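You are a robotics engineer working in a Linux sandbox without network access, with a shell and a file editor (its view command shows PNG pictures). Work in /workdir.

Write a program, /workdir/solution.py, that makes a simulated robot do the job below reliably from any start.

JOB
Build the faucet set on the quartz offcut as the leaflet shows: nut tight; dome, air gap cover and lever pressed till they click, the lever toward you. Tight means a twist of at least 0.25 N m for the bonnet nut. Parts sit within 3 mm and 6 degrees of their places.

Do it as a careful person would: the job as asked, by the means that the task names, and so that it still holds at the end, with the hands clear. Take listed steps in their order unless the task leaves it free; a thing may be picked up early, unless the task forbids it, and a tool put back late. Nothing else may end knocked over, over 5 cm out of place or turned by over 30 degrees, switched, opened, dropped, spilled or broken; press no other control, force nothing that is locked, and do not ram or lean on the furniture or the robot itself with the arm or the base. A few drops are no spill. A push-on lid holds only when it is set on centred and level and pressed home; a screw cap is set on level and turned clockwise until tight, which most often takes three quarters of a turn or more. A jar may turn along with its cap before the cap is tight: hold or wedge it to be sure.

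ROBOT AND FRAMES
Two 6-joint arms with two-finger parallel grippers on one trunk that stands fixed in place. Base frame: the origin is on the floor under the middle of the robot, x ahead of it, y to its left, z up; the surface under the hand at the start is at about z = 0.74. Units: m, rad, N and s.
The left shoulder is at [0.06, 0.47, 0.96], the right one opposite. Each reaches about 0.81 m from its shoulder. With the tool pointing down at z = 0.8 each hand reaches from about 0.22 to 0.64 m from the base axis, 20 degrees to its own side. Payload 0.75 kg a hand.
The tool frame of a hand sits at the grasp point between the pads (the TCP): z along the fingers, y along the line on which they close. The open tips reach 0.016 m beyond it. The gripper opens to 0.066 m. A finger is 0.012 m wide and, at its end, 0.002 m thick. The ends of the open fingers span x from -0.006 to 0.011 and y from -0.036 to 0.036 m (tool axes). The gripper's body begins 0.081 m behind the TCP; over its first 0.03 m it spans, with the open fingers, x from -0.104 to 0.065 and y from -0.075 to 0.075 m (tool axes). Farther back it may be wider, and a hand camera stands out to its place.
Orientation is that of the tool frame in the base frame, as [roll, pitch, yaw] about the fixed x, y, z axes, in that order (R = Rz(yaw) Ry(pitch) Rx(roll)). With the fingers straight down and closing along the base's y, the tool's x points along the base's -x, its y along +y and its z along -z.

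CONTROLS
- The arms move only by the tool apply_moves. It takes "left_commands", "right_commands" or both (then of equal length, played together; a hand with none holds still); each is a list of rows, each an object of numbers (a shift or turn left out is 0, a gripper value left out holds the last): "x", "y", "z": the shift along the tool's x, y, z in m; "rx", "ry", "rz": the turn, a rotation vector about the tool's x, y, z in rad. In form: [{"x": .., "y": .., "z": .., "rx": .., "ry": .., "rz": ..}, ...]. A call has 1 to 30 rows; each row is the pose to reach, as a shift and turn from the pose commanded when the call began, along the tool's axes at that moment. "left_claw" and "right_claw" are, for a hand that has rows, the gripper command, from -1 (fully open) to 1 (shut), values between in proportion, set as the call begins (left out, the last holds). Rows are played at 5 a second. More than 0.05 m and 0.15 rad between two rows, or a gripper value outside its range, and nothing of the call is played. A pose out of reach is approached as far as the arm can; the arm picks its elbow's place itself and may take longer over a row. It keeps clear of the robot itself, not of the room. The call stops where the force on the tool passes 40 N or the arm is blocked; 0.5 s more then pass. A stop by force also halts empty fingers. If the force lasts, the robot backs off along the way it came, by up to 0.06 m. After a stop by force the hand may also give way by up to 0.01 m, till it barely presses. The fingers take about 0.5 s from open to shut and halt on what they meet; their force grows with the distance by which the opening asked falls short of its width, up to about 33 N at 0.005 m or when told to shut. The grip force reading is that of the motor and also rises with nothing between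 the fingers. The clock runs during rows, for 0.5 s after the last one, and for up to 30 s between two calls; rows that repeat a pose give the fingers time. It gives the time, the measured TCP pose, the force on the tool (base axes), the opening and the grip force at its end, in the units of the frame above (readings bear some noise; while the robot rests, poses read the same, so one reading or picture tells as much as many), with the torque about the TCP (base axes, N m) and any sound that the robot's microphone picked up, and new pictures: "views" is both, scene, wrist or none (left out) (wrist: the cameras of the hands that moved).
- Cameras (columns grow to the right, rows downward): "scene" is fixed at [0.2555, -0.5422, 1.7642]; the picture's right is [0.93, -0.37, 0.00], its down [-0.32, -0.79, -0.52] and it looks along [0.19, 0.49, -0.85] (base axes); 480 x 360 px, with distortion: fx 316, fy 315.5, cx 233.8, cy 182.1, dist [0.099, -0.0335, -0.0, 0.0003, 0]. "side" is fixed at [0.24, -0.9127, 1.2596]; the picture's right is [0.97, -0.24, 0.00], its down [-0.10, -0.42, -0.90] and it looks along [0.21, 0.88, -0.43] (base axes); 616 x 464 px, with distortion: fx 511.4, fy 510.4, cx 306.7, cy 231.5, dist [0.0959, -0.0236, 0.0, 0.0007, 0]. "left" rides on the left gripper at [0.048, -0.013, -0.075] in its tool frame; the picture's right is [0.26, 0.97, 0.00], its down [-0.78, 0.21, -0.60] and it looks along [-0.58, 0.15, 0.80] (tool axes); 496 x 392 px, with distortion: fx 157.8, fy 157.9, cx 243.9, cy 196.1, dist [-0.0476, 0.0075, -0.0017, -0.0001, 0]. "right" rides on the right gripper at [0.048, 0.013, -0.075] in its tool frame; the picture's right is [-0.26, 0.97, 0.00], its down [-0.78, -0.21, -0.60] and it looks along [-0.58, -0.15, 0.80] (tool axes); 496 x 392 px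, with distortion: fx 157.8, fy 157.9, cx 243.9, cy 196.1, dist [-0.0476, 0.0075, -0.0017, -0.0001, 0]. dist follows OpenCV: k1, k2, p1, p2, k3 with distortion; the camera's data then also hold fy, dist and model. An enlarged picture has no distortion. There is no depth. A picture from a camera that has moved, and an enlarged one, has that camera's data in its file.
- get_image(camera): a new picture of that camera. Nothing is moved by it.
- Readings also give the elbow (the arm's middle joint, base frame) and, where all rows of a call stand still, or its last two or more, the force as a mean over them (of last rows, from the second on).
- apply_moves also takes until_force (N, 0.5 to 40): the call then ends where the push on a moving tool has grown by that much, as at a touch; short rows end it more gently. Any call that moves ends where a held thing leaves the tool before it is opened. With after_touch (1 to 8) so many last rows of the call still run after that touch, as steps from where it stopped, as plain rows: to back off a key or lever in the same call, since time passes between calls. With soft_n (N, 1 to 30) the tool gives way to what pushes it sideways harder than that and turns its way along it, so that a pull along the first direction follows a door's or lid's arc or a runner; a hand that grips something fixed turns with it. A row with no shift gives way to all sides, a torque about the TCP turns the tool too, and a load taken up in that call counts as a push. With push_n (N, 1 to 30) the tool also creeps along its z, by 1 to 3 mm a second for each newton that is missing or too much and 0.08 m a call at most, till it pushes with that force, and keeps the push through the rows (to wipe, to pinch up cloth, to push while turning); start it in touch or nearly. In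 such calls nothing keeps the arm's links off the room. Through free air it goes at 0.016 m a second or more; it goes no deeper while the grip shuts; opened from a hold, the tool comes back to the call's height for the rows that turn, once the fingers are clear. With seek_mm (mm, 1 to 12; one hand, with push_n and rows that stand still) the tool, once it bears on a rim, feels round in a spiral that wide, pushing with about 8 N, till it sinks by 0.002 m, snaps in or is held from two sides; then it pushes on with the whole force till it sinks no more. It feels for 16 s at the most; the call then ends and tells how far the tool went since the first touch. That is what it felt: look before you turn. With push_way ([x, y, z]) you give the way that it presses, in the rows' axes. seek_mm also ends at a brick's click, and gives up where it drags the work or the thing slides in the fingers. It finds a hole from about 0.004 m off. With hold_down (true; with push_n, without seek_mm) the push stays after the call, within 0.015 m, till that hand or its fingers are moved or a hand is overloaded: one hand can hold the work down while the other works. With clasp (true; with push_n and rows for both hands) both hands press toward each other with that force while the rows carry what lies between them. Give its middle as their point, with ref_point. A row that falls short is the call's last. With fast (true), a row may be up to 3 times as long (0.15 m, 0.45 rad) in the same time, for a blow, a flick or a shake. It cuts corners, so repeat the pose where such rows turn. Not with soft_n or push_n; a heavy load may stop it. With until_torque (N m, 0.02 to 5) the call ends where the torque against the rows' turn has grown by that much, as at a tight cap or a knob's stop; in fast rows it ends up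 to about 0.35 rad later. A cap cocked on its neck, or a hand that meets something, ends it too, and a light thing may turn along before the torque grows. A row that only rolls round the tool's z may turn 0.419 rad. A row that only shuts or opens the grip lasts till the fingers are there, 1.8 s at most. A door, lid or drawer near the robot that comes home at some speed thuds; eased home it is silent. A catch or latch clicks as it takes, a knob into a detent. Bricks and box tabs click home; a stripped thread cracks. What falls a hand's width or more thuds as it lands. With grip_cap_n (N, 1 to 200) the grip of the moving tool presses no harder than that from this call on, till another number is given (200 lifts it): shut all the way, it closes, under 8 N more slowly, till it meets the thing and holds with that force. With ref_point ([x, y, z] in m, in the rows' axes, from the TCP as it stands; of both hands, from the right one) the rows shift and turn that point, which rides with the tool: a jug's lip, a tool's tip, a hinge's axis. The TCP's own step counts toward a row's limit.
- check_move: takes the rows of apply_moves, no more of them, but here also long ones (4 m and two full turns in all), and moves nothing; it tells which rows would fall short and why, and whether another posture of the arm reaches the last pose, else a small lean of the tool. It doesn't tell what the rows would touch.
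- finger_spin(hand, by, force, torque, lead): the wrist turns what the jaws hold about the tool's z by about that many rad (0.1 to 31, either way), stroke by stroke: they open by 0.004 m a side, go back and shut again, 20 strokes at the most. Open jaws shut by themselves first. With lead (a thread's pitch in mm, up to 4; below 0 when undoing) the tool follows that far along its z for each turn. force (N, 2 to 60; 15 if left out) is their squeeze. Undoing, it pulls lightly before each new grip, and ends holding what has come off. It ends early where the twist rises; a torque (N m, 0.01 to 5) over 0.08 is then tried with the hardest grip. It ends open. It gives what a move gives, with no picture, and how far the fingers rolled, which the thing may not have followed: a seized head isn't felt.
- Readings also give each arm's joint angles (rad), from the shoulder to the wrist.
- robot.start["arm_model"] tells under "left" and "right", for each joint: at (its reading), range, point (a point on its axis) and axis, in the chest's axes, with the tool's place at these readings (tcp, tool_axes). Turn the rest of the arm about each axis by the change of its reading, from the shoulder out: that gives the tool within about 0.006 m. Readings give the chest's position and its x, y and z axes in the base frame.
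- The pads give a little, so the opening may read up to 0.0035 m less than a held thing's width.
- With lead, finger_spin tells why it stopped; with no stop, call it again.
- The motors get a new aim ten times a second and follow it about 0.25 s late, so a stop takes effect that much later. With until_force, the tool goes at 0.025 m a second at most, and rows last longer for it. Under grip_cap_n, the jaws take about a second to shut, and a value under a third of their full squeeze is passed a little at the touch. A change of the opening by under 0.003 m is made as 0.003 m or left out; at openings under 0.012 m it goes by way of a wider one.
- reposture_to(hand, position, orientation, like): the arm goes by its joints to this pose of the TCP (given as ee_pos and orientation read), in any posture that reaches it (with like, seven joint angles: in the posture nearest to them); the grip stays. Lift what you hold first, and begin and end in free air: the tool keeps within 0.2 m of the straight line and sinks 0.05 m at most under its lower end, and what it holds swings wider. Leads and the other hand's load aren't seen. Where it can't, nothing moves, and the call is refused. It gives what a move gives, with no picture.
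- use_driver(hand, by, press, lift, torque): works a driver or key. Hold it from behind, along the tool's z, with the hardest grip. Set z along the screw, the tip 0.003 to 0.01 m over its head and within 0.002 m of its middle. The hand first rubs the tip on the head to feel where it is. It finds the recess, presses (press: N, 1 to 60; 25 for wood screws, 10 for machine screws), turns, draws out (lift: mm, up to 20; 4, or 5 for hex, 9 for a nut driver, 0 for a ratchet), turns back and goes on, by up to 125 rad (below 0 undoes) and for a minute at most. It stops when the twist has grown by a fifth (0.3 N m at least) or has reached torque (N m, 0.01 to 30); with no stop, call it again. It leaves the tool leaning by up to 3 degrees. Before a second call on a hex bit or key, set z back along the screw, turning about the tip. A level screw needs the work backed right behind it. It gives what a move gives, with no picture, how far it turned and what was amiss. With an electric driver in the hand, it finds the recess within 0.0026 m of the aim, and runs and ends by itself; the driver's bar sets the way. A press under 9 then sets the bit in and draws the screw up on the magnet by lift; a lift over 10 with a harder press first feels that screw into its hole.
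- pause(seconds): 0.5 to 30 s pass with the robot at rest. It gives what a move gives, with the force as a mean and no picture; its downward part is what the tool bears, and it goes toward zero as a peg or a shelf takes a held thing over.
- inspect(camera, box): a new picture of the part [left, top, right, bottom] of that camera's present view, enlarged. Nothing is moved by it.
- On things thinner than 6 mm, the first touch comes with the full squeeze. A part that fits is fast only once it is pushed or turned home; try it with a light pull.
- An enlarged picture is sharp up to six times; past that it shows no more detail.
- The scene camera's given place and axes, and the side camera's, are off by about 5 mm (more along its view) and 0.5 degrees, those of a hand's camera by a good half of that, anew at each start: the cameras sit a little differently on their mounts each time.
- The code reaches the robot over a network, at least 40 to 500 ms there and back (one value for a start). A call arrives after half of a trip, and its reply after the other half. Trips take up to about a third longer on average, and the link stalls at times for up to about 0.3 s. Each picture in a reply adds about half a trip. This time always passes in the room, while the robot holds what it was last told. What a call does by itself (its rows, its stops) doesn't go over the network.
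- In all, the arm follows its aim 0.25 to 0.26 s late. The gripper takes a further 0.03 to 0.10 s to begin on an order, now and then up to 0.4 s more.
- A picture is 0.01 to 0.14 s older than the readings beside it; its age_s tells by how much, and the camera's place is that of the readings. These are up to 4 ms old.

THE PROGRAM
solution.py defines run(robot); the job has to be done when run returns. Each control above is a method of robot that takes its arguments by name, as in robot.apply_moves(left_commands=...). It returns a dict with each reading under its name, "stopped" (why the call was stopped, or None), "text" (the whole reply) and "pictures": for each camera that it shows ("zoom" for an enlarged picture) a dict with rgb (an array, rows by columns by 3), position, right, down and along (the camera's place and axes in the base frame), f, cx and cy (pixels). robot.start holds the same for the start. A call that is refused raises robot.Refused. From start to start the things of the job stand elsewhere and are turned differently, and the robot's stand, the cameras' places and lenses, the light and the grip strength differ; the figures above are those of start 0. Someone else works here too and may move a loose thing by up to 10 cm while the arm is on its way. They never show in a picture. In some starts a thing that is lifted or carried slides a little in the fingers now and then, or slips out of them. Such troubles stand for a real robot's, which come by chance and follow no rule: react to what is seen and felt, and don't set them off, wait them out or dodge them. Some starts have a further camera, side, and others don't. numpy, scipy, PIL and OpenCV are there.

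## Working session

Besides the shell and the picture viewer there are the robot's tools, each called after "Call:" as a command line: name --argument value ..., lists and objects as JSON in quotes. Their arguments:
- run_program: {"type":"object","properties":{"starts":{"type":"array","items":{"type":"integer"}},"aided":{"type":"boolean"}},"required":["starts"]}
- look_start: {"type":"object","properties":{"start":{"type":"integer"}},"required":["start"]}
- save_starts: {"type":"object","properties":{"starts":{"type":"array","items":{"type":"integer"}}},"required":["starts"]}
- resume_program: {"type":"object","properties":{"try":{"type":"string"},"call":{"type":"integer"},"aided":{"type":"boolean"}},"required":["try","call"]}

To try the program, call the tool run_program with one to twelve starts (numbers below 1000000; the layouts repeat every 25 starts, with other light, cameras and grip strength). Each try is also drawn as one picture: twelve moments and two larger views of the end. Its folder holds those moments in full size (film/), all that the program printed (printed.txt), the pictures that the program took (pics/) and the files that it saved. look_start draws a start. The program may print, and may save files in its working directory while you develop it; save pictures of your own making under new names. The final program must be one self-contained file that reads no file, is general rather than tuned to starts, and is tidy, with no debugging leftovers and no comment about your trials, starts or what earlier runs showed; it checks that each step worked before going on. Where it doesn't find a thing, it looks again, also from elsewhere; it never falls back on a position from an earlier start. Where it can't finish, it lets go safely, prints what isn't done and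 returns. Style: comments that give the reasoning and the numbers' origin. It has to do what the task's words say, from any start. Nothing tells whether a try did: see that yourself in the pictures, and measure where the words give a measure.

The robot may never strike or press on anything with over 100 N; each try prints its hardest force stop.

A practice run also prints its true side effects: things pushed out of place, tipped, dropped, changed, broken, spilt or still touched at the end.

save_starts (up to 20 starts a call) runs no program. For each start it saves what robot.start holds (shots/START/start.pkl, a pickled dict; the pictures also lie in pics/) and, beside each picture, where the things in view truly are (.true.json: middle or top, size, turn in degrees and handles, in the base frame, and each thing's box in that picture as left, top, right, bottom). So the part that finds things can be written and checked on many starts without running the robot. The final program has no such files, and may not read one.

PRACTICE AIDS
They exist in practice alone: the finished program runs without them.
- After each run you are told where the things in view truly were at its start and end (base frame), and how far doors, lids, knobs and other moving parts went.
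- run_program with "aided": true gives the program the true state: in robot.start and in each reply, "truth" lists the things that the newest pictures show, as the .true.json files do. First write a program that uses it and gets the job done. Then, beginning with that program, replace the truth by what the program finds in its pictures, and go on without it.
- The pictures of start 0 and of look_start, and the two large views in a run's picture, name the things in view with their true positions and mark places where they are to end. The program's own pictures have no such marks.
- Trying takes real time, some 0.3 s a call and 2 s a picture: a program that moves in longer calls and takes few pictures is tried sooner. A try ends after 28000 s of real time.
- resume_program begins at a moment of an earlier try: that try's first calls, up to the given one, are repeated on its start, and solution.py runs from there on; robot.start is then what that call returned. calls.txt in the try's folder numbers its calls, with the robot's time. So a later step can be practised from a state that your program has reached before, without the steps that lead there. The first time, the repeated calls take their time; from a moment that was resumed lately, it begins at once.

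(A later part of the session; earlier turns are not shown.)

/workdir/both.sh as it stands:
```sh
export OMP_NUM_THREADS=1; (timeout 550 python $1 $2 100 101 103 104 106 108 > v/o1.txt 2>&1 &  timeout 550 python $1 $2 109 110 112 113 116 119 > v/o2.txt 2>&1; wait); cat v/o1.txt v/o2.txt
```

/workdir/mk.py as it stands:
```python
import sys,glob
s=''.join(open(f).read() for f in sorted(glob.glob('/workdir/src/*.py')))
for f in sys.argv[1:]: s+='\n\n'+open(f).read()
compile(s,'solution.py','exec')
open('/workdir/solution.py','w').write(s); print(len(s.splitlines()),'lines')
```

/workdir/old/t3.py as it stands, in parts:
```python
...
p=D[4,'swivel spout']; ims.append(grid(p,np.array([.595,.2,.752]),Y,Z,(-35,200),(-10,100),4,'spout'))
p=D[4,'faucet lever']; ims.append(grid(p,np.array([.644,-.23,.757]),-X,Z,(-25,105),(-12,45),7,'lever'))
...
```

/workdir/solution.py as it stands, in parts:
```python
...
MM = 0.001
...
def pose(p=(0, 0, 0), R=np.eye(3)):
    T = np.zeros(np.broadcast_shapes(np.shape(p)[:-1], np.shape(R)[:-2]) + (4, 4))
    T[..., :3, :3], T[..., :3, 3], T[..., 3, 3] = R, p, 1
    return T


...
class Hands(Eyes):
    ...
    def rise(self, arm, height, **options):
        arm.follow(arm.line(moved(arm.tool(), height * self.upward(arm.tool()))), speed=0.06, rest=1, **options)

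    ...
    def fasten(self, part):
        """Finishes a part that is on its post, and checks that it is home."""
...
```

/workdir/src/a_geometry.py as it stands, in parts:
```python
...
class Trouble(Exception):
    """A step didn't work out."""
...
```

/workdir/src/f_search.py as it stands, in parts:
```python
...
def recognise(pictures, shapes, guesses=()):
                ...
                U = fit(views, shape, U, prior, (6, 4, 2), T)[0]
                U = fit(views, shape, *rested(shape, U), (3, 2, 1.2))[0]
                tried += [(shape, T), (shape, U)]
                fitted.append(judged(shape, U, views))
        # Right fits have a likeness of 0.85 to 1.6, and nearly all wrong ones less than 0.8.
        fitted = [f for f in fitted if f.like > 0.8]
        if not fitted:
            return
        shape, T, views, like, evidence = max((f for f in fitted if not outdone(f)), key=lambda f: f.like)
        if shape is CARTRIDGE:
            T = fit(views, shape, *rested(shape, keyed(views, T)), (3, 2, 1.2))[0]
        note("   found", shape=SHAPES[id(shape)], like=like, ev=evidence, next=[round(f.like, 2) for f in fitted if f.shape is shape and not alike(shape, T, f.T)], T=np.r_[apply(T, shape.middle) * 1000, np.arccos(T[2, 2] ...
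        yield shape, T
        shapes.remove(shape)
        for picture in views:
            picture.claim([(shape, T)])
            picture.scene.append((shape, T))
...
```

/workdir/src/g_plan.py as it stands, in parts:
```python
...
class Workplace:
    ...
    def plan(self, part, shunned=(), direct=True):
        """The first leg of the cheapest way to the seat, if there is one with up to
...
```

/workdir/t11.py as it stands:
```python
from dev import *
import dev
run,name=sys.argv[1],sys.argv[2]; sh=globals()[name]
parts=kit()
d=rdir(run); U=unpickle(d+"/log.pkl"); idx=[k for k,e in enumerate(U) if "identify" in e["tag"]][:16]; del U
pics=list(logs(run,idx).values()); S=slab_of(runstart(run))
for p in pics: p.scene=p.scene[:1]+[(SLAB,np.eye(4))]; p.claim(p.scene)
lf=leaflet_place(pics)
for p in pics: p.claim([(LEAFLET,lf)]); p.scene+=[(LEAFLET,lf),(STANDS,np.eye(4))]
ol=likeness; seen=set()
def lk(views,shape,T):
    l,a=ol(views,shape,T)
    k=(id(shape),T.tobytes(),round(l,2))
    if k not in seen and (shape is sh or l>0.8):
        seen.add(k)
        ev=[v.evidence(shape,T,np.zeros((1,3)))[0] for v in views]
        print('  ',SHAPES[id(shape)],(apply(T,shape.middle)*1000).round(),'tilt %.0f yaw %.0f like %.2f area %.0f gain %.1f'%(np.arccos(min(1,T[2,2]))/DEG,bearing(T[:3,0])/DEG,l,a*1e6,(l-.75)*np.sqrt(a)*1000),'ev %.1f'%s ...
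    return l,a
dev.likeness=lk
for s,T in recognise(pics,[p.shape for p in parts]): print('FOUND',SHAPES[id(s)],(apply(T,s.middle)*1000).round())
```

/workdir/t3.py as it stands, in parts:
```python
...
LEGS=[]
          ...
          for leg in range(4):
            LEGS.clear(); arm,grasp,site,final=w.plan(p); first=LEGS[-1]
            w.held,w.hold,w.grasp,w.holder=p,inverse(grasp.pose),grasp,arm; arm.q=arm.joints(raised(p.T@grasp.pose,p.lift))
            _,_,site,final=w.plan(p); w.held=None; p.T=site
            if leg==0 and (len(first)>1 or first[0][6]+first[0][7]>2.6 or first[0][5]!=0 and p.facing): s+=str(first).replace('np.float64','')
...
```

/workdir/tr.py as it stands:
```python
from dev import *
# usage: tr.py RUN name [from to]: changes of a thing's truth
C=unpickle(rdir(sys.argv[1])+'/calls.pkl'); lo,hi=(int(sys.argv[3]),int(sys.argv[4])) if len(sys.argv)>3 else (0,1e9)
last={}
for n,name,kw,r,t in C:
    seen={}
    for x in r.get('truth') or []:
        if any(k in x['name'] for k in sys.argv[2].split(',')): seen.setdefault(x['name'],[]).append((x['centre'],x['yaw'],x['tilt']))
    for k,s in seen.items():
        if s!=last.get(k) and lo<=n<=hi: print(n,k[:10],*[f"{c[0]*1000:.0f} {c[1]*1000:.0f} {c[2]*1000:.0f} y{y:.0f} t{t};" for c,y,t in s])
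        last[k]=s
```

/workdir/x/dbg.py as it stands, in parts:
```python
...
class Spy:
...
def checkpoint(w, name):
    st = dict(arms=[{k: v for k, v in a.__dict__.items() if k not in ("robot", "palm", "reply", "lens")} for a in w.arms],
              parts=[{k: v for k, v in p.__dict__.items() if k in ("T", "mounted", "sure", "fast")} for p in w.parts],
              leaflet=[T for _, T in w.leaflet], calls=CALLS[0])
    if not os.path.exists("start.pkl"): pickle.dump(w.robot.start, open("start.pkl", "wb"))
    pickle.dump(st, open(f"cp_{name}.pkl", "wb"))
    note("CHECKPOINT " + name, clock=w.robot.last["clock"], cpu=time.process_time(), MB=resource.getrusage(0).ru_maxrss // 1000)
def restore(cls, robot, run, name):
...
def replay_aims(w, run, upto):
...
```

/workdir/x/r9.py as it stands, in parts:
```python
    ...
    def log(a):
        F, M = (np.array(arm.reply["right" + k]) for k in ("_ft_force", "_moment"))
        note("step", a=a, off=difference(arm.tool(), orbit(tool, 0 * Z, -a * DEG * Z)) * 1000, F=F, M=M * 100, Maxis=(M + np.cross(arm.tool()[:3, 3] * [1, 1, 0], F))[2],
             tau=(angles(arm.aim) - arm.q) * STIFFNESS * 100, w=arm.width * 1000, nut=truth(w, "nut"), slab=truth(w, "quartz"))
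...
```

```bash
cd /workdir; sed -i 's/l,a=ol(views,shape,T)/l=ol(views,shape,T); a=1/; s/return l,a/return l/' t11.py; export OMP_NUM_THREADS=1; timeout 300 python t11.py 015_start141 LEVER | grep -E "LEVER|FOUND" > v/o1.txt 2>&1 &  timeout 300 python t11.py 015_start133 DOME | grep -E "DOME" > v/o2.txt; wait; cat v/o1.txt v/o2.txt
```

```text
   LEVER [  82. -203.  -38.] tilt 3 yaw -11 like 0.20 area 1000000 gain -554.8 ev 3.8 11
   LEVER [ 127. -141.  -38.] tilt 2 yaw 101 like 1.02 area 1000000 gain 266.6 ev 27.1 11
   LEVER [ 128. -139.  -34.] tilt 157 yaw 100 like 1.02 area 1000000 gain 271.6 ev 18.4 11
   LEVER [ 129. -141.  -39.] tilt 105 yaw 108 like 0.80 area 1000000 gain 45.8 ev 6.8 11
   LEVER [123. 226. -45.] tilt 33 yaw 81 like 0.50 area 1000000 gain -248.9 ev 5.7 9
   LEVER [ 124. -123.  -32.] tilt 168 yaw 104 like 0.90 area 1000000 gain 147.8 ev 14.2 12
FOUND BEARING_RING [-73. 302. -45.]
   LEVER [ 127. -141.  -38.] tilt 2 yaw 101 like 1.02 area 1000000 gain 266.9 ev 27.1 12
   LEVER [ 126. -126.  -33.] tilt 43 yaw 110 like 0.57 area 1000000 gain -176.0 ev 10.5 11
   LEVER [ 123. -126.  -37.] tilt 139 yaw 99 like 0.55 area 1000000 gain -195.3 ev 10.4 11
FOUND BEARING_RING [-73. 386. -46.]
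   LEVER [ 127. -141.  -38.] tilt 2 yaw 101 like 1.02 area 1000000 gain 267.0 ev 27.1 11
   LEVER [ 104. -504.  -44.] tilt 146 yaw 95 like 0.54 area 1000000 gain -214.6 ev 4.1 10
FOUND NUT [ -43. -271.  -42.]
   LEVER [-162. -134.  -46.] tilt 91 yaw -100 like 0.17 area 1000000 gain -578.0 ev 3.1 9
FOUND CARTRIDGE [-144.  -74.  -20.]
   LEVER [ 133. -454.  -50.] tilt 131 yaw -180 like 0.55 area 1000000 gain -204.7 ev 6.0 9
FOUND BASE_RING [-74. 217. -42.]
   LEVER [127. 208. -36.] tilt 83 yaw -81 like 0.42 area 1000000 gain -329.5 ev 4.7 8
FOUND DOME [-121. -427.  -49.]
   LEVER [137. 271. -28.] tilt 128 yaw 78 like 0.84 area 1000000 gain 89.1 ev 4.3 9
FOUND SPOUT [128. 269. -32.]
   LEVER [137. 271. -28.] tilt 128 yaw 78 like 0.20 area 1000000 gain -550.2 ev 2.4 9
FOUND PUMP [ 101. -249.  -42.]
   LEVER [ 127. -141.  -38.] tilt 2 yaw 101 like 1.01 area 1000000 gain 258.0 ev 27.1 11
   LEVER [ 128. -139.  -34.] tilt 157 yaw 100 like 1.01 area 1000000 gain 262.5 ev 18.4 11
   LEVER [ 124. -123.  -32.] tilt 168 yaw 104 like 0.89 area 1000000 gain 143.1 ev 14.2 12
   LEVER [ 127. -141.  -38.] tilt 2 yaw 101 like 1.01 area 1000000 gain 258.3 ev 27.1 12
   LEVER [ 127. -141.  -38.] tilt 2 yaw 101 like 1.01 area 1000000 gain 258.4 ev 27.1 11
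   LEVER [ 130. -155.  -34.] tilt 159 yaw -73 like 0.55 area 1000000 gain -196.8 ev 6.3 11
FOUND COVER [  98. -474.  -44.]
   LEVER [ 119. -136.  -43.] tilt 73 yaw 91 like 0.74 area 1000000 gain -8.2 ev 1.7 11
FOUND LEVER [ 128. -139.  -34.]
   DOME [-112. -429.  -59.] tilt 8 yaw 6 like 0.90 area 1000000 gain 146.7 ev 4.6 5
   DOME [-112. -429.  -59.] tilt 8 yaw 129 like 0.90 area 1000000 gain 150.3 ev 4.7 5
   DOME [ 155. -372.  -54.] tilt 18 yaw 80 like 0.32 area 1000000 gain -426.6 ev 3.9 7
   DOME [ 95. 374. -39.] tilt 21 yaw 86 like 0.57 area 1000000 gain -178.2 ev 1.8 8
   DOME [ 165. -360.  -74.] tilt 16 yaw 27 like 0.34 area 1000000 gain -410.6 ev 4.4 6
   DOME [ 98. 330. -41.] tilt 32 yaw -5 like 0.37 area 1000000 gain -382.4 ev 1.7 8
   DOME [ 166. -498.  -48.] tilt 54 yaw -62 like 0.18 area 1000000 gain -570.6 ev 1.0 5
   DOME [-112. -429.  -59.] tilt 7 yaw -92 like 0.89 area 1000000 gain 145.0 ev 4.7 5
   DOME [-112. -429.  -59.] tilt 8 yaw 79 like 0.90 area 1000000 gain 152.0 ev 4.7 5
   DOME [-112. -429.  -59.] tilt 8 yaw -175 like 0.90 area 1000000 gain 147.7 ev 4.7 5
   DOME [ 128. -423.  -11.] tilt 9 yaw -85 like 0.74 area 1000000 gain -10.9 ev 5.2 5
   DOME [ 169. -420.  -80.] tilt 17 yaw 32 like 0.53 area 1000000 gain -222.4 ev 3.2 5
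   DOME [ 163. -420.  -67.] tilt 21 yaw -23 like 0.52 area 1000000 gain -231.3 ev 3.3 5
   DOME [-112. -429.  -59.] tilt 7 yaw -40 like 0.90 area 1000000 gain 146.8 ev 4.7 5
FOUND DOME [-112. -429.  -59.]
```

```bash
cd /workdir; python - <<'E'
s=open('src/f_search.py').read()
s=s.replace("key=lambda f: f.like)","key=lambda f: f.like + 0.15 * np.log(max(f.evidence, 1)))")
open('src/f_search.py','w').write(s)
s=open('t3.py').read()
s=s.replace("LEGS.clear(); arm,grasp,site,final=w.plan(p); first=LEGS[-1]","LEGS.clear(); L=w.plan(p)\n            if L is None: raise Trouble('no plan')\n            arm,grasp,site,final=L; first=LEGS[-1]")
s=s.replace("_,_,site,final=w.plan(p); w.held=None; p.T=site","L=w.plan(p)\n            if L is None: raise Trouble('no plan held')\n            _,_,site,final=L; w.held=None; p.T=site")
open('t3.py','w').write(s)
E
bash both.sh t3.py
```

```text
014_start100
  spout legs=1 2s [('left', '', 47, 44, [0.0, 0.0], -119, (1.1), (2.5))] swivel 96 swivel 24
  nut legs=1 0s  sweep right -97 tilt 44
  lever legs=1 1s [('right', '', 33, 29, [0.0, 0.0], 0, (1.2), (1.6))]
  air gap cover legs=2 9s [('right', '', 30, 29, [-205.0, 80.0], -14, (0.1), (0.2)), ('left', '', 21, 21, [0.0, 95.0], -45, (0.1), (0.4))]
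  soap pump legs=1 4s [('right', '', 23, 70, [0.0, -95.0], 105, (0.4), (3.3))] swivel -105
  MB 135
014_start101
  base ring legs=1 0s [('right', '', 45, 44, [0.0, 0.0], -59, (2.1), (0.6))]
  lower bearing ring legs=2 2s [('left', '', 13, 11, [-205.0, 120.0], 45, (0.9), (0.1)), ('right', '', 21, 21, [0.0, 0.0], -45, (0.2), (0.3))]
  spout legs=2 2s [('left', '', 31, 26, [-228.0, 33.0], -105, (0.8), (0.4)), ('right', '', 46, 44, [0.0, 0.0], 0, (0.6), (0.7))]
  upper bearing ring legs=2 2s [('left', '', 9, 11, [-205.0, 120.0], -119, (0.9), (0.1)), ('right', '', 29, 29, [0.0, 0.0], -119, (0.2), (0.2))]
  nut legs=1 0s  sweep right -116 tilt 37
  lever legs=2 1s [('right', '', 21, 21, [-195.0, -237.0], -75, (0.7), (0.8)), ('right', '', 29, 29, [0.0, 0.0], 0, (1.0), (1.0))]
  soap pump legs=2 8s [('right', '', 15, 12, [-177.0, -156.0], 0, (0.5), (0.1)), ('right', '', 27, 70, [0.0, -95.0], 90, (0.1), (3.4))] swivel -90
  MB 147
014_start103
  spout legs=2 4s [('left', 'makeshift', 30, 34, [-205.0, -90.0], -90, (1.4), (1.1)), ('right', '', 39, 37, [0.0, 0.0], -14, (0.6), (1.4))] swivel 15
  nut legs=1 0s  sweep right -97 tilt 44
  lever legs=2 1s [('right', '', 25, 21, [-110.0, -317.0], -105, (1.0), (0.8)), ('right', '', 37, 37, [0.0, 0.0], 0, (1.2), (1.2))]
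  air gap cover legs=2 10s [('right', '', 11, 11, [-205.0, 80.0], -75, (0.0), (0.1)), ('left', '', 21, 21, [0.0, 95.0], -135, (0.1), (0.4))]
  soap pump legs=1 4s [('right', '', 28, 70, [0.0, -95.0], 90, (0.6), (3.1))] swivel -90
  MB 150
014_start104
  spout legs=1 2s [('left', '', 44, 44, [0.0, 0.0], -119, (0.6), (2.4))] swivel 96 swivel 24
  cartridge legs=3 11s [('right', '', 2, 2, [-78.0, -309.0], 36, (0.0), (0.0)), ('right', '', 46, 44, [-204.0, -81.0], -29, (0.3), (0.2)), ('right', '', 37, 37, [0.0, 0.0], 0, (0.4), (0.4))]
  nut legs=1 0s  sweep right -97 tilt 44
  lever legs=1 1s [('right', '', 38, 37, [0.0, 0.0], 0, (1.5), (1.3))]
  air gap cover legs=2 10s [('right', '', 12, 11, [-205.0, 80.0], 29, (0.0), (0.0)), ('left', '', 21, 21, [0.0, 95.0], -29, (0.1), (0.4))]
  soap pump legs=2 8s [('right', 'makeshift', 22, 36, [-112.0, -229.0], 45, (2.0), (1.2)), ('right', '', 27, 70, [0.0, -95.0], 90, (0.1), (3.1))] swivel -90
  MB 152
014_start106
  spout legs=1 2s [('left', '', 36, 37, [0.0, 0.0], -119, (0.6), (2.4))] swivel 106 swivel 14
  cartridge legs=3 12s [('right', '', 8, 6, [-85.0, -314.0], -154, (0.6), (0.5)), ('right', '', 39, 51, [-205.0, -122.0], -75, (0.7), (0.5)), ('left', '', 29, 29, [0.0, 0.0], 0, (0.4), (0.4))]
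  nut legs=1 0s  sweep left -116 tilt 44
  lever legs=2 2s [('right', '', 23, 21, [-186.0, -114.0], -59, (0.8), (0.8)), ('left', '', 37, 37, [0.0, 0.0], 0, (2.6), (1.6))]
  air gap cover legs=2 10s [('right', '', 0, 0, [-205.0, -80.0], 180, (0.0), (0.0)), ('left', '', 11, 11, [0.0, 95.0], -135, (0.0), (0.4))]
  soap pump legs=2 8s [('right', '', 18, 12, [-72.0, -316.0], 0, (0.1), (0.1)), ('right', '', 27, 70, [0.0, -95.0], 90, (0.1), (3.0))] swivel -90
  MB 153
014_start108
  spout legs=1 2s [('left', '', 46, 37, [0.0, 0.0], 29, (2.1), (1.6))] swivel -30
  cartridge legs=2 4s [('right', '', 0, 0, [-73.0, -305.0], 44, (0.5), (0.5)), ('right', '', 34, 58, [0.0, 0.0], 0, (0.6), (0.6))]
  nut legs=1 0s  sweep right -102 tilt 44
  dome legs=1 0s  TROUBLE no plan
  air gap cover legs=2 9s [('right', '', 11, 11, [-205.0, 80.0], 90, (0.0), (0.0)), ('left', '', 21, 21, [0.0, 95.0], 29, (0.1), (0.4))]
  soap pump legs=2 8s [('right', '', 9, 18, [-128.0, -324.0], 180, (0.1), (0.1)), ('right', '', 27, 70, [0.0, -95.0], 90, (0.1), (3.1))] swivel -90
  MB 153
014_start109
  lower bearing ring legs=2 3s [('left', '', 1, 0, [-205.0, 120.0], -135, (0.9), (0.1)), ('right', '', 11, 11, [0.0, 0.0], -165, (0.1), (0.2))]
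  spout legs=2 4s [('left', 'makeshift', 12, 16, [-205.0, 170.0], 90, (2.0), (1.4)), ('right', '', 26, 21, [0.0, 0.0], 0, (0.8), (0.5))]
  nut legs=1 0s  sweep right -145 tilt 37
  soap pump legs=2 8s [('right', '', 4, 7, [-98.0, -148.0], 29, (0.1), (0.1)), ('right', '', 27, 70, [0.0, -95.0], 90, (0.1), (3.4))] swivel -90
  MB 132
014_start110
  nut legs=1 0s  sweep right -97 tilt 44
  lever legs=1 1s [('right', '', 30, 29, [0.0, 0.0], 0, (1.1), (1.6))]
  air gap cover legs=2 12s [('right', '', 39, 37, [-205.0, 80.0], 14, (0.2), (0.2)), ('left', '', 21, 21, [0.0, 95.0], -45, (0.1), (0.4))]
  soap pump legs=1 4s [('right', '', 23, 70, [0.0, -95.0], 90, (0.1), (3.1))] swivel -90
  MB 153
014_start112
  spout legs=1 2s [('left', '', 42, 37, [0.0, 0.0], -119, (1.4), (2.4))] swivel 106 swivel 14
  cartridge legs=2 5s [('left', 'makeshift', 22, 21, [-223.0, 248.0], 152, (0.9), (0.8)), ('left', '', 39, 51, [0.0, 0.0], 0, (0.7), (0.8))]
  nut legs=1 0s  sweep left -116 tilt 44
  lever legs=2 3s [('right', '', 29, 29, [-186.0, -114.0], -59, (1.1), (1.1)), ('left', '', 37, 37, [0.0, 0.0], 0, (2.7), (1.7))]
  air gap cover legs=2 10s [('right', '', 1, 0, [-205.0, -80.0], -119, (0.0), (0.0)), ('left', '', 11, 11, [0.0, 95.0], -75, (0.0), (0.4))]
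  soap pump legs=1 3s [('right', '', 35, 58, [0.0, -95.0], 90, (1.0), (3.4))] swivel -90
  MB 153
014_start113
  spout legs=2 4s [('left', 'makeshift', 36, 50, [-205.0, -90.0], -90, (2.5), (1.4)), ('right', '', 46, 44, [0.0, 0.0], 0, (0.6), (1.0))]
  nut legs=1 0s  sweep right -97 tilt 44
  lever legs=1 1s [('right', '', 36, 37, [0.0, 0.0], 0, (1.7), (1.4))]
  air gap cover legs=2 15s [('right', 'makeshift', 51, 45, [-230.0, 87.0], -105, (5.9), (2.0)), ('left', '', 16, 90, [0.0, 95.0], -90, (0.0), (1.5))]
  MB 156
014_start116
  lower bearing ring legs=2 2s [('left', '', 1, 0, [-205.0, 120.0], 135, (0.8), (0.1)), ('right', '', 11, 11, [0.0, 0.0], -165, (0.1), (0.2))]
  spout legs=1 3s [('left', '', 66, 70, [0.0, 0.0], -119, (1.6), (3.4))] swivel 115 swivel 5
  upper bearing ring legs=1 2s [('left', '', 57, 58, [0.0, 0.0], 29, (1.7), (1.3))]
  nut legs=1 0s  sweep right -145 tilt 37
  lever legs=2 2s [('right', 'makeshift', 22, 24, [-186.0, 154.0], 59, (2.0), (1.5)), ('right', '', 21, 21, [0.0, 0.0], 0, (0.9), (0.9))]
  soap pump legs=2 9s [('right', '', 2, 7, [-98.0, -148.0], 29, (0.1), (0.1)), ('right', '', 27, 70, [0.0, -95.0], 90, (0.1), (3.4))] swivel -90
  MB 156
014_start119
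  spout legs=1 2s [('left', '', 41, 37, [0.0, 0.0], -119, (1.8), (2.7))] swivel 96 swivel 24
  cartridge legs=2 10s [('right', '', 44, 44, [-101.0, -281.0], -135, (0.5), (0.5)), ('right', '', 37, 37, [0.0, 0.0], 0, (0.4), (0.4))]
  nut legs=1 0s  sweep right -97 tilt 44
  lever legs=2 1s [('right', '', 21, 21, [-110.0, -317.0], -105, (0.8), (0.8)), ('right', '', 37, 37, [0.0, 0.0], 0, (1.2), (1.2))]
  air gap cover legs=2 10s [('right', '', 11, 11, [-205.0, 80.0], -150, (0.0), (0.1)), ('left', '', 21, 21, [0.0, 95.0], -119, (0.1), (0.4))]
  soap pump legs=1 4s [('right', '', 21, 70, [0.0, -95.0], 105, (0.2), (3.3))] swivel -105
  MB 156
```

```bash
cd /workdir; cat > x/r10.py <<'E'
def run(robot):
    w = restore(Hands, robot, "015_start126", "done4"); replay_aims(w, "015_start126", 240)
    nut = w.parts[5]; nut.T = pose(70 * MM * Z)
    w.rise(w.arms[1], 0.06)
    print(w.fasten(nut), nut.T[2, 3])
E
cat > x/full.py <<'E'
_run, _mount, _prepare = run, Hands.mount, Hands.prepare
def mount(self, part):
    _mount(self, part); checkpoint(self, f"done{self.parts.index(part)}" + "r" * all(p.mounted for p in self.parts))
def prepare(self):
    _prepare(self); checkpoint(self, "ready")
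Hands.mount, Hands.prepare = mount, prepare
def run(robot):
    _run(Spy(robot))
E
python mk.py x/dbg.py x/r10.py; python -m pyflakes solution.py 2>/dev/null | head
```

```text
2205 lines
```

Call:
resume_program --try "015_start126" --call 240 --aided true

```text
start 126: the program ran to its end; ended at 658 s after 82 calls; force stops 0; side effects: none; picture: runs/018_start126/film.png
truly, at the start (base frame, m): base ring middle [0.5, 0.1, 0.764], turned -90.0 degrees; bearing ring middle [0.5, 0.185, 0.762], turned -90.0 degrees; swivel spout middle [0.647, 0.219, 0.778], turned 154.0 degrees; bearing ring middle [0.5, 0.27, 0.762], turned -90.0 degrees; faucet cartridge middle [0.439, -0.181, 0.788], turned 9.0 degrees; soap pump middle [0.618, -0.388, 0.762], turned 37.0 degrees; bonnet nut middle [0.45, -0.379, 0.764], turned -164.0 degrees; dome cover middle [0.419, -0.462, 0.757], turned -103.0 degrees; faucet lever middle [0.63, -0.317, 0.77], turned 76.0 degrees; air gap cover middle [0.698, -0.498, 0.778], turned 113.0 degrees; quartz offcut middle [0.575, -0.115, 0.817], turned -90.0 degrees; faucet kit board middle [0.585, -0.115, 0.769], turned -90.0 degrees
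truly, at the end (base frame, m): base ring middle [0.5, 0.1, 0.764], turned -90.0 degrees; bearing ring middle [0.5, 0.185, 0.762], turned -90.0 degrees; swivel spout middle [0.647, 0.219, 0.778], turned 154.0 degrees; bearing ring middle [0.5, 0.27, 0.762], turned -90.0 degrees; faucet cartridge middle [0.567, -0.119, 0.895], turned -93.0 degrees; soap pump middle [0.618, -0.388, 0.762], turned 37.0 degrees; bonnet nut middle [0.569, -0.119, 0.887], turned -88.0 degrees; dome cover middle [0.418, -0.462, 0.757], turned -104.0 degrees; faucet lever middle [0.63, -0.318, 0.77], turned 76.0 degrees; air gap cover middle [0.698, -0.498, 0.778], turned 113.0 degrees; quartz offcut middle [0.569, -0.119, 0.817], turned -92.0 degrees; faucet kit board middle [0.585, -0.115, 0.769], turned -90.0 degrees; faucet leaflet middle [0.858, -0.13, 0.873], turned -89.0 degrees; polishing cloth middle [0.549, 0.425, 0.766], its own corners [[0.607, 0.501, 0.744], [0.565, 0.405, 0.742], [0.454, 0.499, 0.744], [0.65, 0.377, 0.751]], 21% lying open
True 0.0683
```

```bash
cd /workdir; cat runs/018_start126/notes.txt | cut -c1-330; cat runs/018_start126/printed.txt | tail
```

```text
[243] #0 seat nut ev=21.01 slab=[-0.4  0.4  0.   2.6 -3.7 -1.8]
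[245] #1 seat nut ev=20.88 slab=[ 0.3 -0.2 -0.1 -1.2 -4.1 -0.4]
[245] #2 mounted nut ev=24.62 T=[ 0.5 -0.1 68.3 -0.3 -0.2  1.2]
[245] #3 mounted nut ev=24.62 T=[ 0.5 -0.1 68.3 -0.3 -0.2  1.2]
[245] sweep arm=right turn=-120.97 tilt=44.00
[247] #4 sight nut ev=15.27 like=1.40 off=[  0.6   0.2  -0.5  17.7   5.6 -39.9]
[249] #5 sight nut ev=18.26 like=1.31 off=[ -0.2   0.    0.3  -0.3   0.2 128.8]
[251] at grasp off=[-0.5 -0.7 -0.7 -0.8 -3.7  1.3]
[252] #6 seat nut ev=13.98 slab=[ 0.6  0.5 -0.7  5.3 -2.2 -0.4]
[252] #7 mounted nut ev=11.63 T=[ 0.5  0.1 68.9 -0.3 -0.3  6.9]
[255] gripped width=51.20 wanted=52.70 force=7.80
[257] stroke z=68.85 M=0.30 off=[-1.   0.9 -1.2  5.4  6.6  0.9]
[261] #8 seat nut ev=14.51 slab=[ 0.7  0.2 -0.7  3.6 -2.1  0.3]
[261] #9 mounted nut ev=11.89 T=[ 0.2  0.3 68.4 -0.2 -0.1  1.1]
[263] gripped width=51.20 wanted=52.70 force=9.70
[265] stroke z=68.41 M=0.31 off=[  5.3  -9.9  -4.1   0.2  10.2 -26.6]
[269] #10 seat nut ev=11.86 slab=[ -5.   -3.6  -0.5   3.9  -3.2 -18.2]
[269] #11 mounted nut ev=11.81 T=[ 0.3  0.4 68.4 -0.4  0.3  0.9]
[272] gripped width=52.20 wanted=52.70 force=33.20
[273] twist yaw=132.31 F=[-2.1 -1.5  0.7] M=[-39. -58.  48.] at=[-2.5 -2.5 91.1] nut=[([ 569. -119.  887.] -84.00 0)] slab=[([ 569. -119.  817.] -92.00 0)]
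[274] twist yaw=131.94 F=[-2.3 -1.6  0.6] M=[-47. -61.  43.] at=[-2.5 -2.6 91. ] nut=[([ 569. -119.  887.] -84.00 0)] slab=[([ 569. -119.  817.] -92.00 0)]
[275] twist yaw=131.54 F=[-1.4 -2.4  0.6] M=[-44. -65.  45.] at=[-2.6 -2.6 91. ] nut=[([ 569. -119.  887.] -85.00 0)] slab=[([ 569. -119.  817.] -92.00 0)]
[276] twist yaw=131.37 F=[3.6 2.3 0.9] M=[-90. -30.  56.] at=[-2.5 -2.6 90.9] nut=[([ 569. -119.  887.] -85.00 0)] slab=[([ 569. -119.  817.] -92.00 0)]
[277] twist yaw=131.30 F=[2.6 1.9 1.6] M=[-92. -31.  52.] at=[-2.5 -2.6 90.9] nut=[([ 569. -119.  887.] -85.00 0)] slab=[([ 569. -119.  817.] -92.00 0)]
[278] twist yaw=130.49 F=[ 1.5  1.  -0.3] M=[-44. -42.  56.] at=[-2.6 -2.7 90.8] nut=[([ 569. -119.  887.] -85.00 0)] slab=[([ 569. -119.  817.] -92.00 0)]
[279] twist yaw=130.37 F=[4.8 3.7 1.9] M=[-81. -31.  47.] at=[-2.4 -2.7 90.7] nut=[([ 569. -119.  887.] -85.00 0)] slab=[([ 569. -119.  817.] -92.00 0)]
[280] twist yaw=130.10 F=[-3.2 -2.8 -0.8] M=[-48. -65.  50.] at=[-2.5 -2.8 90.7] nut=[([ 569. -119.  887.] -85.00 0)] slab=[([ 569. -119.  817.] -92.00 0)]
[281] twist yaw=130.09 F=[2.4 2.3 0.9] M=[-98. -39.  47.] at=[-2.5 -2.7 90.7] nut=[([ 569. -119.  887.] -85.00 0)] slab=[([ 569. -119.  817.] -92.00 0)]
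[282] twist yaw=129.94 F=[5.  4.1 1.2] M=[-92. -38.  47.] at=[-2.4 -2.8 90.6] nut=[([ 569. -119.  887.] -86.00 0)] slab=[([ 569. -119.  817.] -92.00 0)]
[283] twist yaw=129.83 F=[0.3 0.3 1.8] M=[-93. -48.  37.] at=[-2.5 -2.8 90.6] nut=[([ 569. -119.  887.] -86.00 0)] slab=[([ 569. -119.  817.] -92.00 0)]
[284] twist yaw=129.22 F=[-3.2 -2.5  0.2] M=[-38. -63.  56.] at=[-2.5 -2.7 90.6] nut=[([ 569. -119.  887.] -86.00 0)] slab=[([ 569. -119.  817.] -92.00 0)]
[285] twist yaw=129.03 F=[ 4.3  1.3 -0.7] M=[-94. -36.  44.] at=[-2.5 -2.7 90.6] nut=[([ 569. -119.  887.] -86.00 0)] slab=[([ 569. -119.  817.] -92.00 0)]
[286] twist yaw=129.03 F=[3.7 1.3 0.8] M=[-94. -36.  36.] at=[-2.5 -2.7 90.6] nut=[([ 569. -119.  887.] -86.00 0)] slab=[([ 569. -119.  817.] -92.00 0)]
[287] twist yaw=128.84 F=[-3.1 -4.1  1.2] M=[-26. -56.  88.] at=[-2.5 -2.7 90.6] nut=[([ 569. -119.  887.] -86.00 0)] slab=[([ 569. -119.  817.] -92.00 0)]
[293] gripped width=52.80 wanted=52.70 force=5.30
[295] stroke z=68.36 M=0.34 off=[-3.4  2.3 -5.6  2.8 16.9  6.5]
[299] #12 seat nut ev=13.72 slab=[ 0.3  0.4 -0.8  4.2 -2.  -3.8]
[299] #13 mounted nut ev=11.99 T=[ 0.1 -0.  68.5 -0.2 -0.1  1.9]
[303] gripped width=51.80 wanted=52.70 force=33.50
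[304] twist yaw=132.81 F=[-2.9 -2.   0.7] M=[-37. -42.  62.] at=[-2.  -2.3 94.1] nut=[([ 569. -119.  887.] -87.00 0)] slab=[([ 569. -119.  817.] -92.00 0)]
[305] twist yaw=132.63 F=[2.8 1.7 0.2] M=[-78. -19.  62.] at=[-1.9 -2.2 94.1] nut=[([ 569. -119.  887.] -87.00 0)] slab=[([ 569. -119.  817.] -92.00 0)]
[306] twist yaw=132.08 F=[2.5 3.6 1.3] M=[-79. -25.  34.] at=[-1.8 -2.3 94.1] nut=[([ 569. -119.  887.] -88.00 0)] slab=[([ 569. -119.  817.] -92.00 0)]
[307] twist yaw=131.70 F=[-4.6  0.   0.3] M=[-62. -62.  35.] at=[-1.8 -2.3 94.1] nut=[([ 569. -119.  887.] -88.00 0)] slab=[([ 569. -119.  817.] -92.00 0)]
[308] twist yaw=131.63 F=[3.  2.3 0.7] M=[-89. -32.  54.] at=[-1.7 -2.2 94. ] nut=[([ 569. -119.  887.] -88.00 0)] slab=[([ 569. -119.  817.] -92.00 0)]
[309] twist yaw=131.50 F=[5.2 3.8 2. ] M=[-84. -25.  55.] at=[-1.7 -2.2 93.9] nut=[([ 569. -119.  887.] -88.00 0)] slab=[([ 569. -119.  817.] -92.00 0)]
[310] twist yaw=131.39 F=[0.6 0.4 0.4] M=[-43. -55.  58.] at=[-1.7 -2.3 94. ] nut=[([ 569. -119.  887.] -88.00 0)] slab=[([ 569. -119.  817.] -92.00 0)]
[311] twist yaw=131.27 F=[ 0.8  0.  -0.3] M=[-60. -56.  37.] at=[-1.7 -2.3 94. ] nut=[([ 569. -119.  887.] -88.00 0)] slab=[([ 569. -119.  817.] -92.00 0)]
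[312] twist yaw=131.15 F=[4.5 4.8 1.9] M=[-82. -24.  55.] at=[-1.6 -2.2 93.9] nut=[([ 569. -119.  887.] -88.00 0)] slab=[([ 569. -119.  817.] -92.00 0)]
[313] twist yaw=131.08 F=[-1.   0.6  0.4] M=[-83. -38.  43.] at=[-1.6 -2.2 93.9] nut=[([ 569. -119.  887.] -88.00 0)] slab=[([ 569. -119.  817.] -92.00 0)]
[314] twist yaw=131.08 F=[-0.3  1.1 -0.4] M=[-84. -40.  45.] at=[-1.6 -2.2 93.9] nut=[([ 569. -119.  887.] -88.00 0)] slab=[([ 569. -119.  817.] -92.00 0)]
[320] #14 seat nut ev=20.10 slab=[ 0.2  0.2 -0.2  2.9 -5.1 -7.5]
[322] #15 seat nut ev=22.66 slab=[ 0.  -0.2 -0.2 -2.6 -4.3 -1.7]
[322] #16 mounted nut ev=24.70 T=[ 0.5 -0.  67.8 -0.2 -0.3 -1.7]
[322] #17 mounted nut ev=24.70 T=[ 0.5 -0.  67.8 -0.2 -0.3 -1.7]
True 0.0683
```

```bash
cd /workdir; for r in 125 126 129 133; do echo $r; grep -E "stroke|sweep" runs/015_start$r/notes.txt | cut -c1-200 | head -24; done
```

```text
125
[194] sweep arm=right turn=-96.77 tilt=44.00
[209] stroke k=0 z=74.65 twists=[(0.13 0.11) (0.18 0.10) (0.23 0.05)] off=[-0.9 -0.3 -2.4 -3.1  4.2 -6.2]
[218] stroke k=1 z=74.06 twists=[(0.16 0.10) (0.16 0.04) (0.25 0.02)] off=[-1.7  0.1 -2.8  2.3  7.4 -2.2]
[225] stroke k=2 z=73.61 twists=[(0.16 0.04) (0.20 -0.04) (0.24 -0.01)] off=[-1.  -0.3 -2.6  4.8  5.  -1. ]
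[233] stroke k=3 z=73.28 twists=[(0.14 0.20) (0.14 0.04) (0.21 0.12)] off=[-1.5  0.1 -3.6 -0.3 12.8  0.4]
[242] stroke k=4 z=72.90 twists=[(0.11 0.23) (0.14 0.12) (0.15 0.10)] off=[-1.8  0.1 -2.8  1.  12.7 -2.9]
[250] stroke k=5 z=72.55 twists=[(0.12 0.05) (0.16 0.10) (0.16 0.09)] off=[-2.7  0.  -6.2 -5.2 15.6 -3.5]
[257] stroke k=6 z=72.13 twists=[(0.12 0.07) (0.16 0.10) (0.20 0.04)] off=[-2.1  0.2 -3.6 -1.1  7.8 -0.2]
[264] stroke k=7 z=71.71 twists=[(0.12 0.08) (0.14 0.02) (0.23 0.07)] off=[-1.7  0.2 -2.9 -0.5  7.8  0.5]
[274] stroke k=8 z=71.38 twists=[(0.14 0.23) (0.16 0.07) (0.15 0.08)] off=[-0.7 -0.2 -0.5  2.1  5.3  0.6]
[281] stroke k=9 z=70.93 twists=[(0.18 0.23) (0.15 0.12) (0.21 0.09)] off=[-2.2 -0.  -4.2 -2.6 13.2 -4.8]
[288] stroke k=10 z=70.56 twists=[(0.03 0.13) (0.14 0.12) (0.26 0.08)] off=[-1.8  0.1 -2.9  4.6 12.   1.9]
[295] stroke k=11 z=70.24 twists=[(0.11 0.20) (0.16 0.23) (0.26 0.03)] off=[-1.8 -0.  -3.1  1.7  7.3  1.7]
[303] stroke k=12 z=69.87 twists=[(0.15 0.22) (0.16 0.16) (0.23 0.08)] off=[-1.8 -0.1 -4.   1.  12.5  0.5]
[310] stroke k=13 z=69.50 twists=[(0.12 0.17) (0.14 0.10) (0.21 0.12)] off=[-1.3  0.  -3.3 -0.5 12.9 -3.9]
[317] stroke k=14 z=69.13 twists=[(0.07 0.17) (0.18 0.03) (0.23 0.06)] off=[-2.   0.  -3.1  1.4 10.5 -1.6]
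[325] stroke k=15 z=68.78 twists=[(0.13 0.16) (0.13 0.15) (0.37 0.09)] off=[-2.3 -0.2 -5.4 -3.2 13.1  2.2]
[333] stroke k=16 z=68.43 twists=[(0.12 0.18) (-0.09 0.06) (0.06 0.05)] off=[-3.   0.3 -7.3 -1.5 16.  -2. ]
[340] stroke k=17 z=68.36 twists=[(0.04 -0.08) (0.06 -0.08) (-0.18 0.03)] off=[-3.8  0.6 -6.9 -3.1 15.2 -3.6]
[350] stroke k=18 z=68.40 twists=[(-0.05 0.03) (0.16 0.13) (0.14 0.04)] off=[-3.5  0.1 -6.6 -2.3 15.  -1.1]
[358] stroke k=19 z=68.41 twists=[(0.16 0.22) (0.12 0.14) (-0.17 0.05)] off=[-3.9  0.2 -7.3 -5.  17.6 -5.5]
[365] stroke k=20 z=68.41 twists=[(0.24 0.08) (-0.03 0.12) (0.23 0.07)] off=[-2.9  0.1 -7.2 -2.  17.  -1.5]
[372] stroke k=21 z=68.37 twists=[(0.24 0.17) (-0.13 -0.01) (0.02 0.00)] off=[ -4.    0.3  -7.1  -3.2  16.4 -11.3]
[379] stroke k=22 z=68.36 twists=[(0.15 0.06) (-0.05 -0.02) (0.18 -0.03)] off=[-4.2  0.1 -7.1  1.2 14.5 -0.1]
126
[131] sweep arm=right turn=-120.97 tilt=44.00
[144] stroke k=0 z=74.40 twists=[(0.10 0.09) (0.19 0.05) (0.22 0.06)] off=[ 0.7 -0.3 -1.2  4.5  2.  -5.1]
[152] stroke k=1 z=73.73 twists=[(0.18 -0.13) (0.13 -0.06) (0.24 0.07)] off=[-0.4  0.8 -1.6  1.6  2.9 -1. ]
[161] stroke k=2 z=73.21 twists=[(0.11 0.16) (0.18 -0.07) (0.22 0.01)] off=[-1.3  0.9 -3.3  5.8  6.1 -6.7]
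[170] stroke k=3 z=72.74 twists=[(0.13 -0.01) (0.17 -0.08) (0.27 0.04)] off=[-0.1  0.3 -1.   3.4  0.5  3.6]
[180] stroke k=4 z=72.20 twists=[(0.15 -0.01) (0.20 -0.05) (0.27 0.03)] off=[-1.1  0.9 -3.2  5.7  6.2 -1.5]
[189] stroke k=5 z=71.74 twists=[(0.11 0.15) (0.18 0.02) (0.23 0.09)] off=[-0.7  0.8 -3.6  3.3  9.1 -1.9]
[199] stroke k=6 z=71.25 twists=[(0.11 0.03) (0.14 -0.07) (0.29 0.05)] off=[-0.4  0.6 -0.2  4.6  0.9  0.1]
[208] stroke k=7 z=70.72 twists=[(0.16 0.07) (0.18 -0.06) (0.23 0.08)] off=[-0.4  0.7 -2.   6.3  7.  -1.3]
[216] stroke k=8 z=70.25 twists=[(0.15 -0.08) (0.17 -0.06) (0.26 0.08)] off=[-0.7  0.8 -1.8  5.7  6.2  1.7]
[225] stroke k=9 z=69.70 twists=[(0.12 -0.18) (0.14 -0.06) (0.28 0.03)] off=[-0.8  0.9 -1.8  4.5  2.2  4. ]
[236] stroke k=10 z=69.13 twists=[(0.14 0.01) (0.17 -0.06) (0.24 0.06)] off=[-0.6  0.5 -2.5  5.7  6.2 -0.7]
[244] stroke k=11 z=68.66 twists=[(0.11 -0.10) (0.13 -0.04) (0.39 0.05)] off=[-0.8  0.9 -2.   4.6  4.5 -2.3]
[255] stroke k=12 z=68.15 twists=[(0.23 0.13) (0.27 -0.10) (0.44 0.16)] off=[  8.9 -20.1  -2.8 -17.2  15.4 -37.1]
[266] stroke k=13 z=72.24 twists=[(0.46 0.03) (0.15 -0.09) (-0.15 0.00)] off=[ 13.7 -13.   10.2  -4.6 -26.6 517. ]
129
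133
```

```bash
cd /workdir; timeout 100 python tr.py 015_start126 nut,quartz 110 260 | cut -c1-160 | awk 'NR<12 || NR>40' | head -50; timeout 100 python tr.py 018_start126 nut,quartz | cut -c1-160 | head -40
```

```text
112 bonnet nut 451 -379 764 y-164 t0;
113 bonnet nut 450 -379 791 y-164 t0;
114 bonnet nut 450 -378 791 y-164 t0;
115 bonnet nut 572 -116 953 y-73 t0;
117 bonnet nut 574 -117 945 y-74 t0;
118 bonnet nut 575 -116 948 y-74 t0;
119 bonnet nut 574 -116 910 y-74 t0;
121 bonnet nut 574 -115 903 y-74 t1;
122 bonnet nut 573 -115 899 y-75 t1;
123 bonnet nut 574 -115 895 y-75 t3;
124 bonnet nut 574 -115 894 y-75 t3;
216 bonnet nut 574 -115 888 y-76 t0;
223 bonnet nut 574 -115 888 y-117 t0;
224 bonnet nut 574 -115 888 y-156 t0;
225 bonnet nut 574 -115 888 y164 t0;
234 bonnet nut 574 -115 888 y124 t0;
235 bonnet nut 574 -115 887 y84 t0;
236 bonnet nut 574 -115 887 y44 t0;
242 bonnet nut 574 -115 887 y3 t0;
243 bonnet nut 574 -115 887 y-37 t0;
244 bonnet nut 574 -115 887 y-76 t0;
253 bonnet nut 567 -120 887 y-88 t0;
253 quartz off 567 -120 817 y-93 t0;
254 bonnet nut 563 -123 887 y-90 t0;
254 quartz off 563 -123 817 y-95 t0;
241 bonnet nut 574 -115 887 y44 t0;
241 quartz off 574 -115 817 y-90 t0;
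256 bonnet nut 574 -115 887 y-67 t0;
257 bonnet nut 574 -115 887 y-74 t0;
264 bonnet nut 569 -119 887 y-84 t0;
264 quartz off 569 -119 817 y-92 t0;
275 bonnet nut 569 -119 887 y-85 t0;
282 bonnet nut 569 -119 887 y-86 t0;
288 bonnet nut 569 -119 887 y-87 t0;
306 bonnet nut 569 -119 887 y-88 t0;
```

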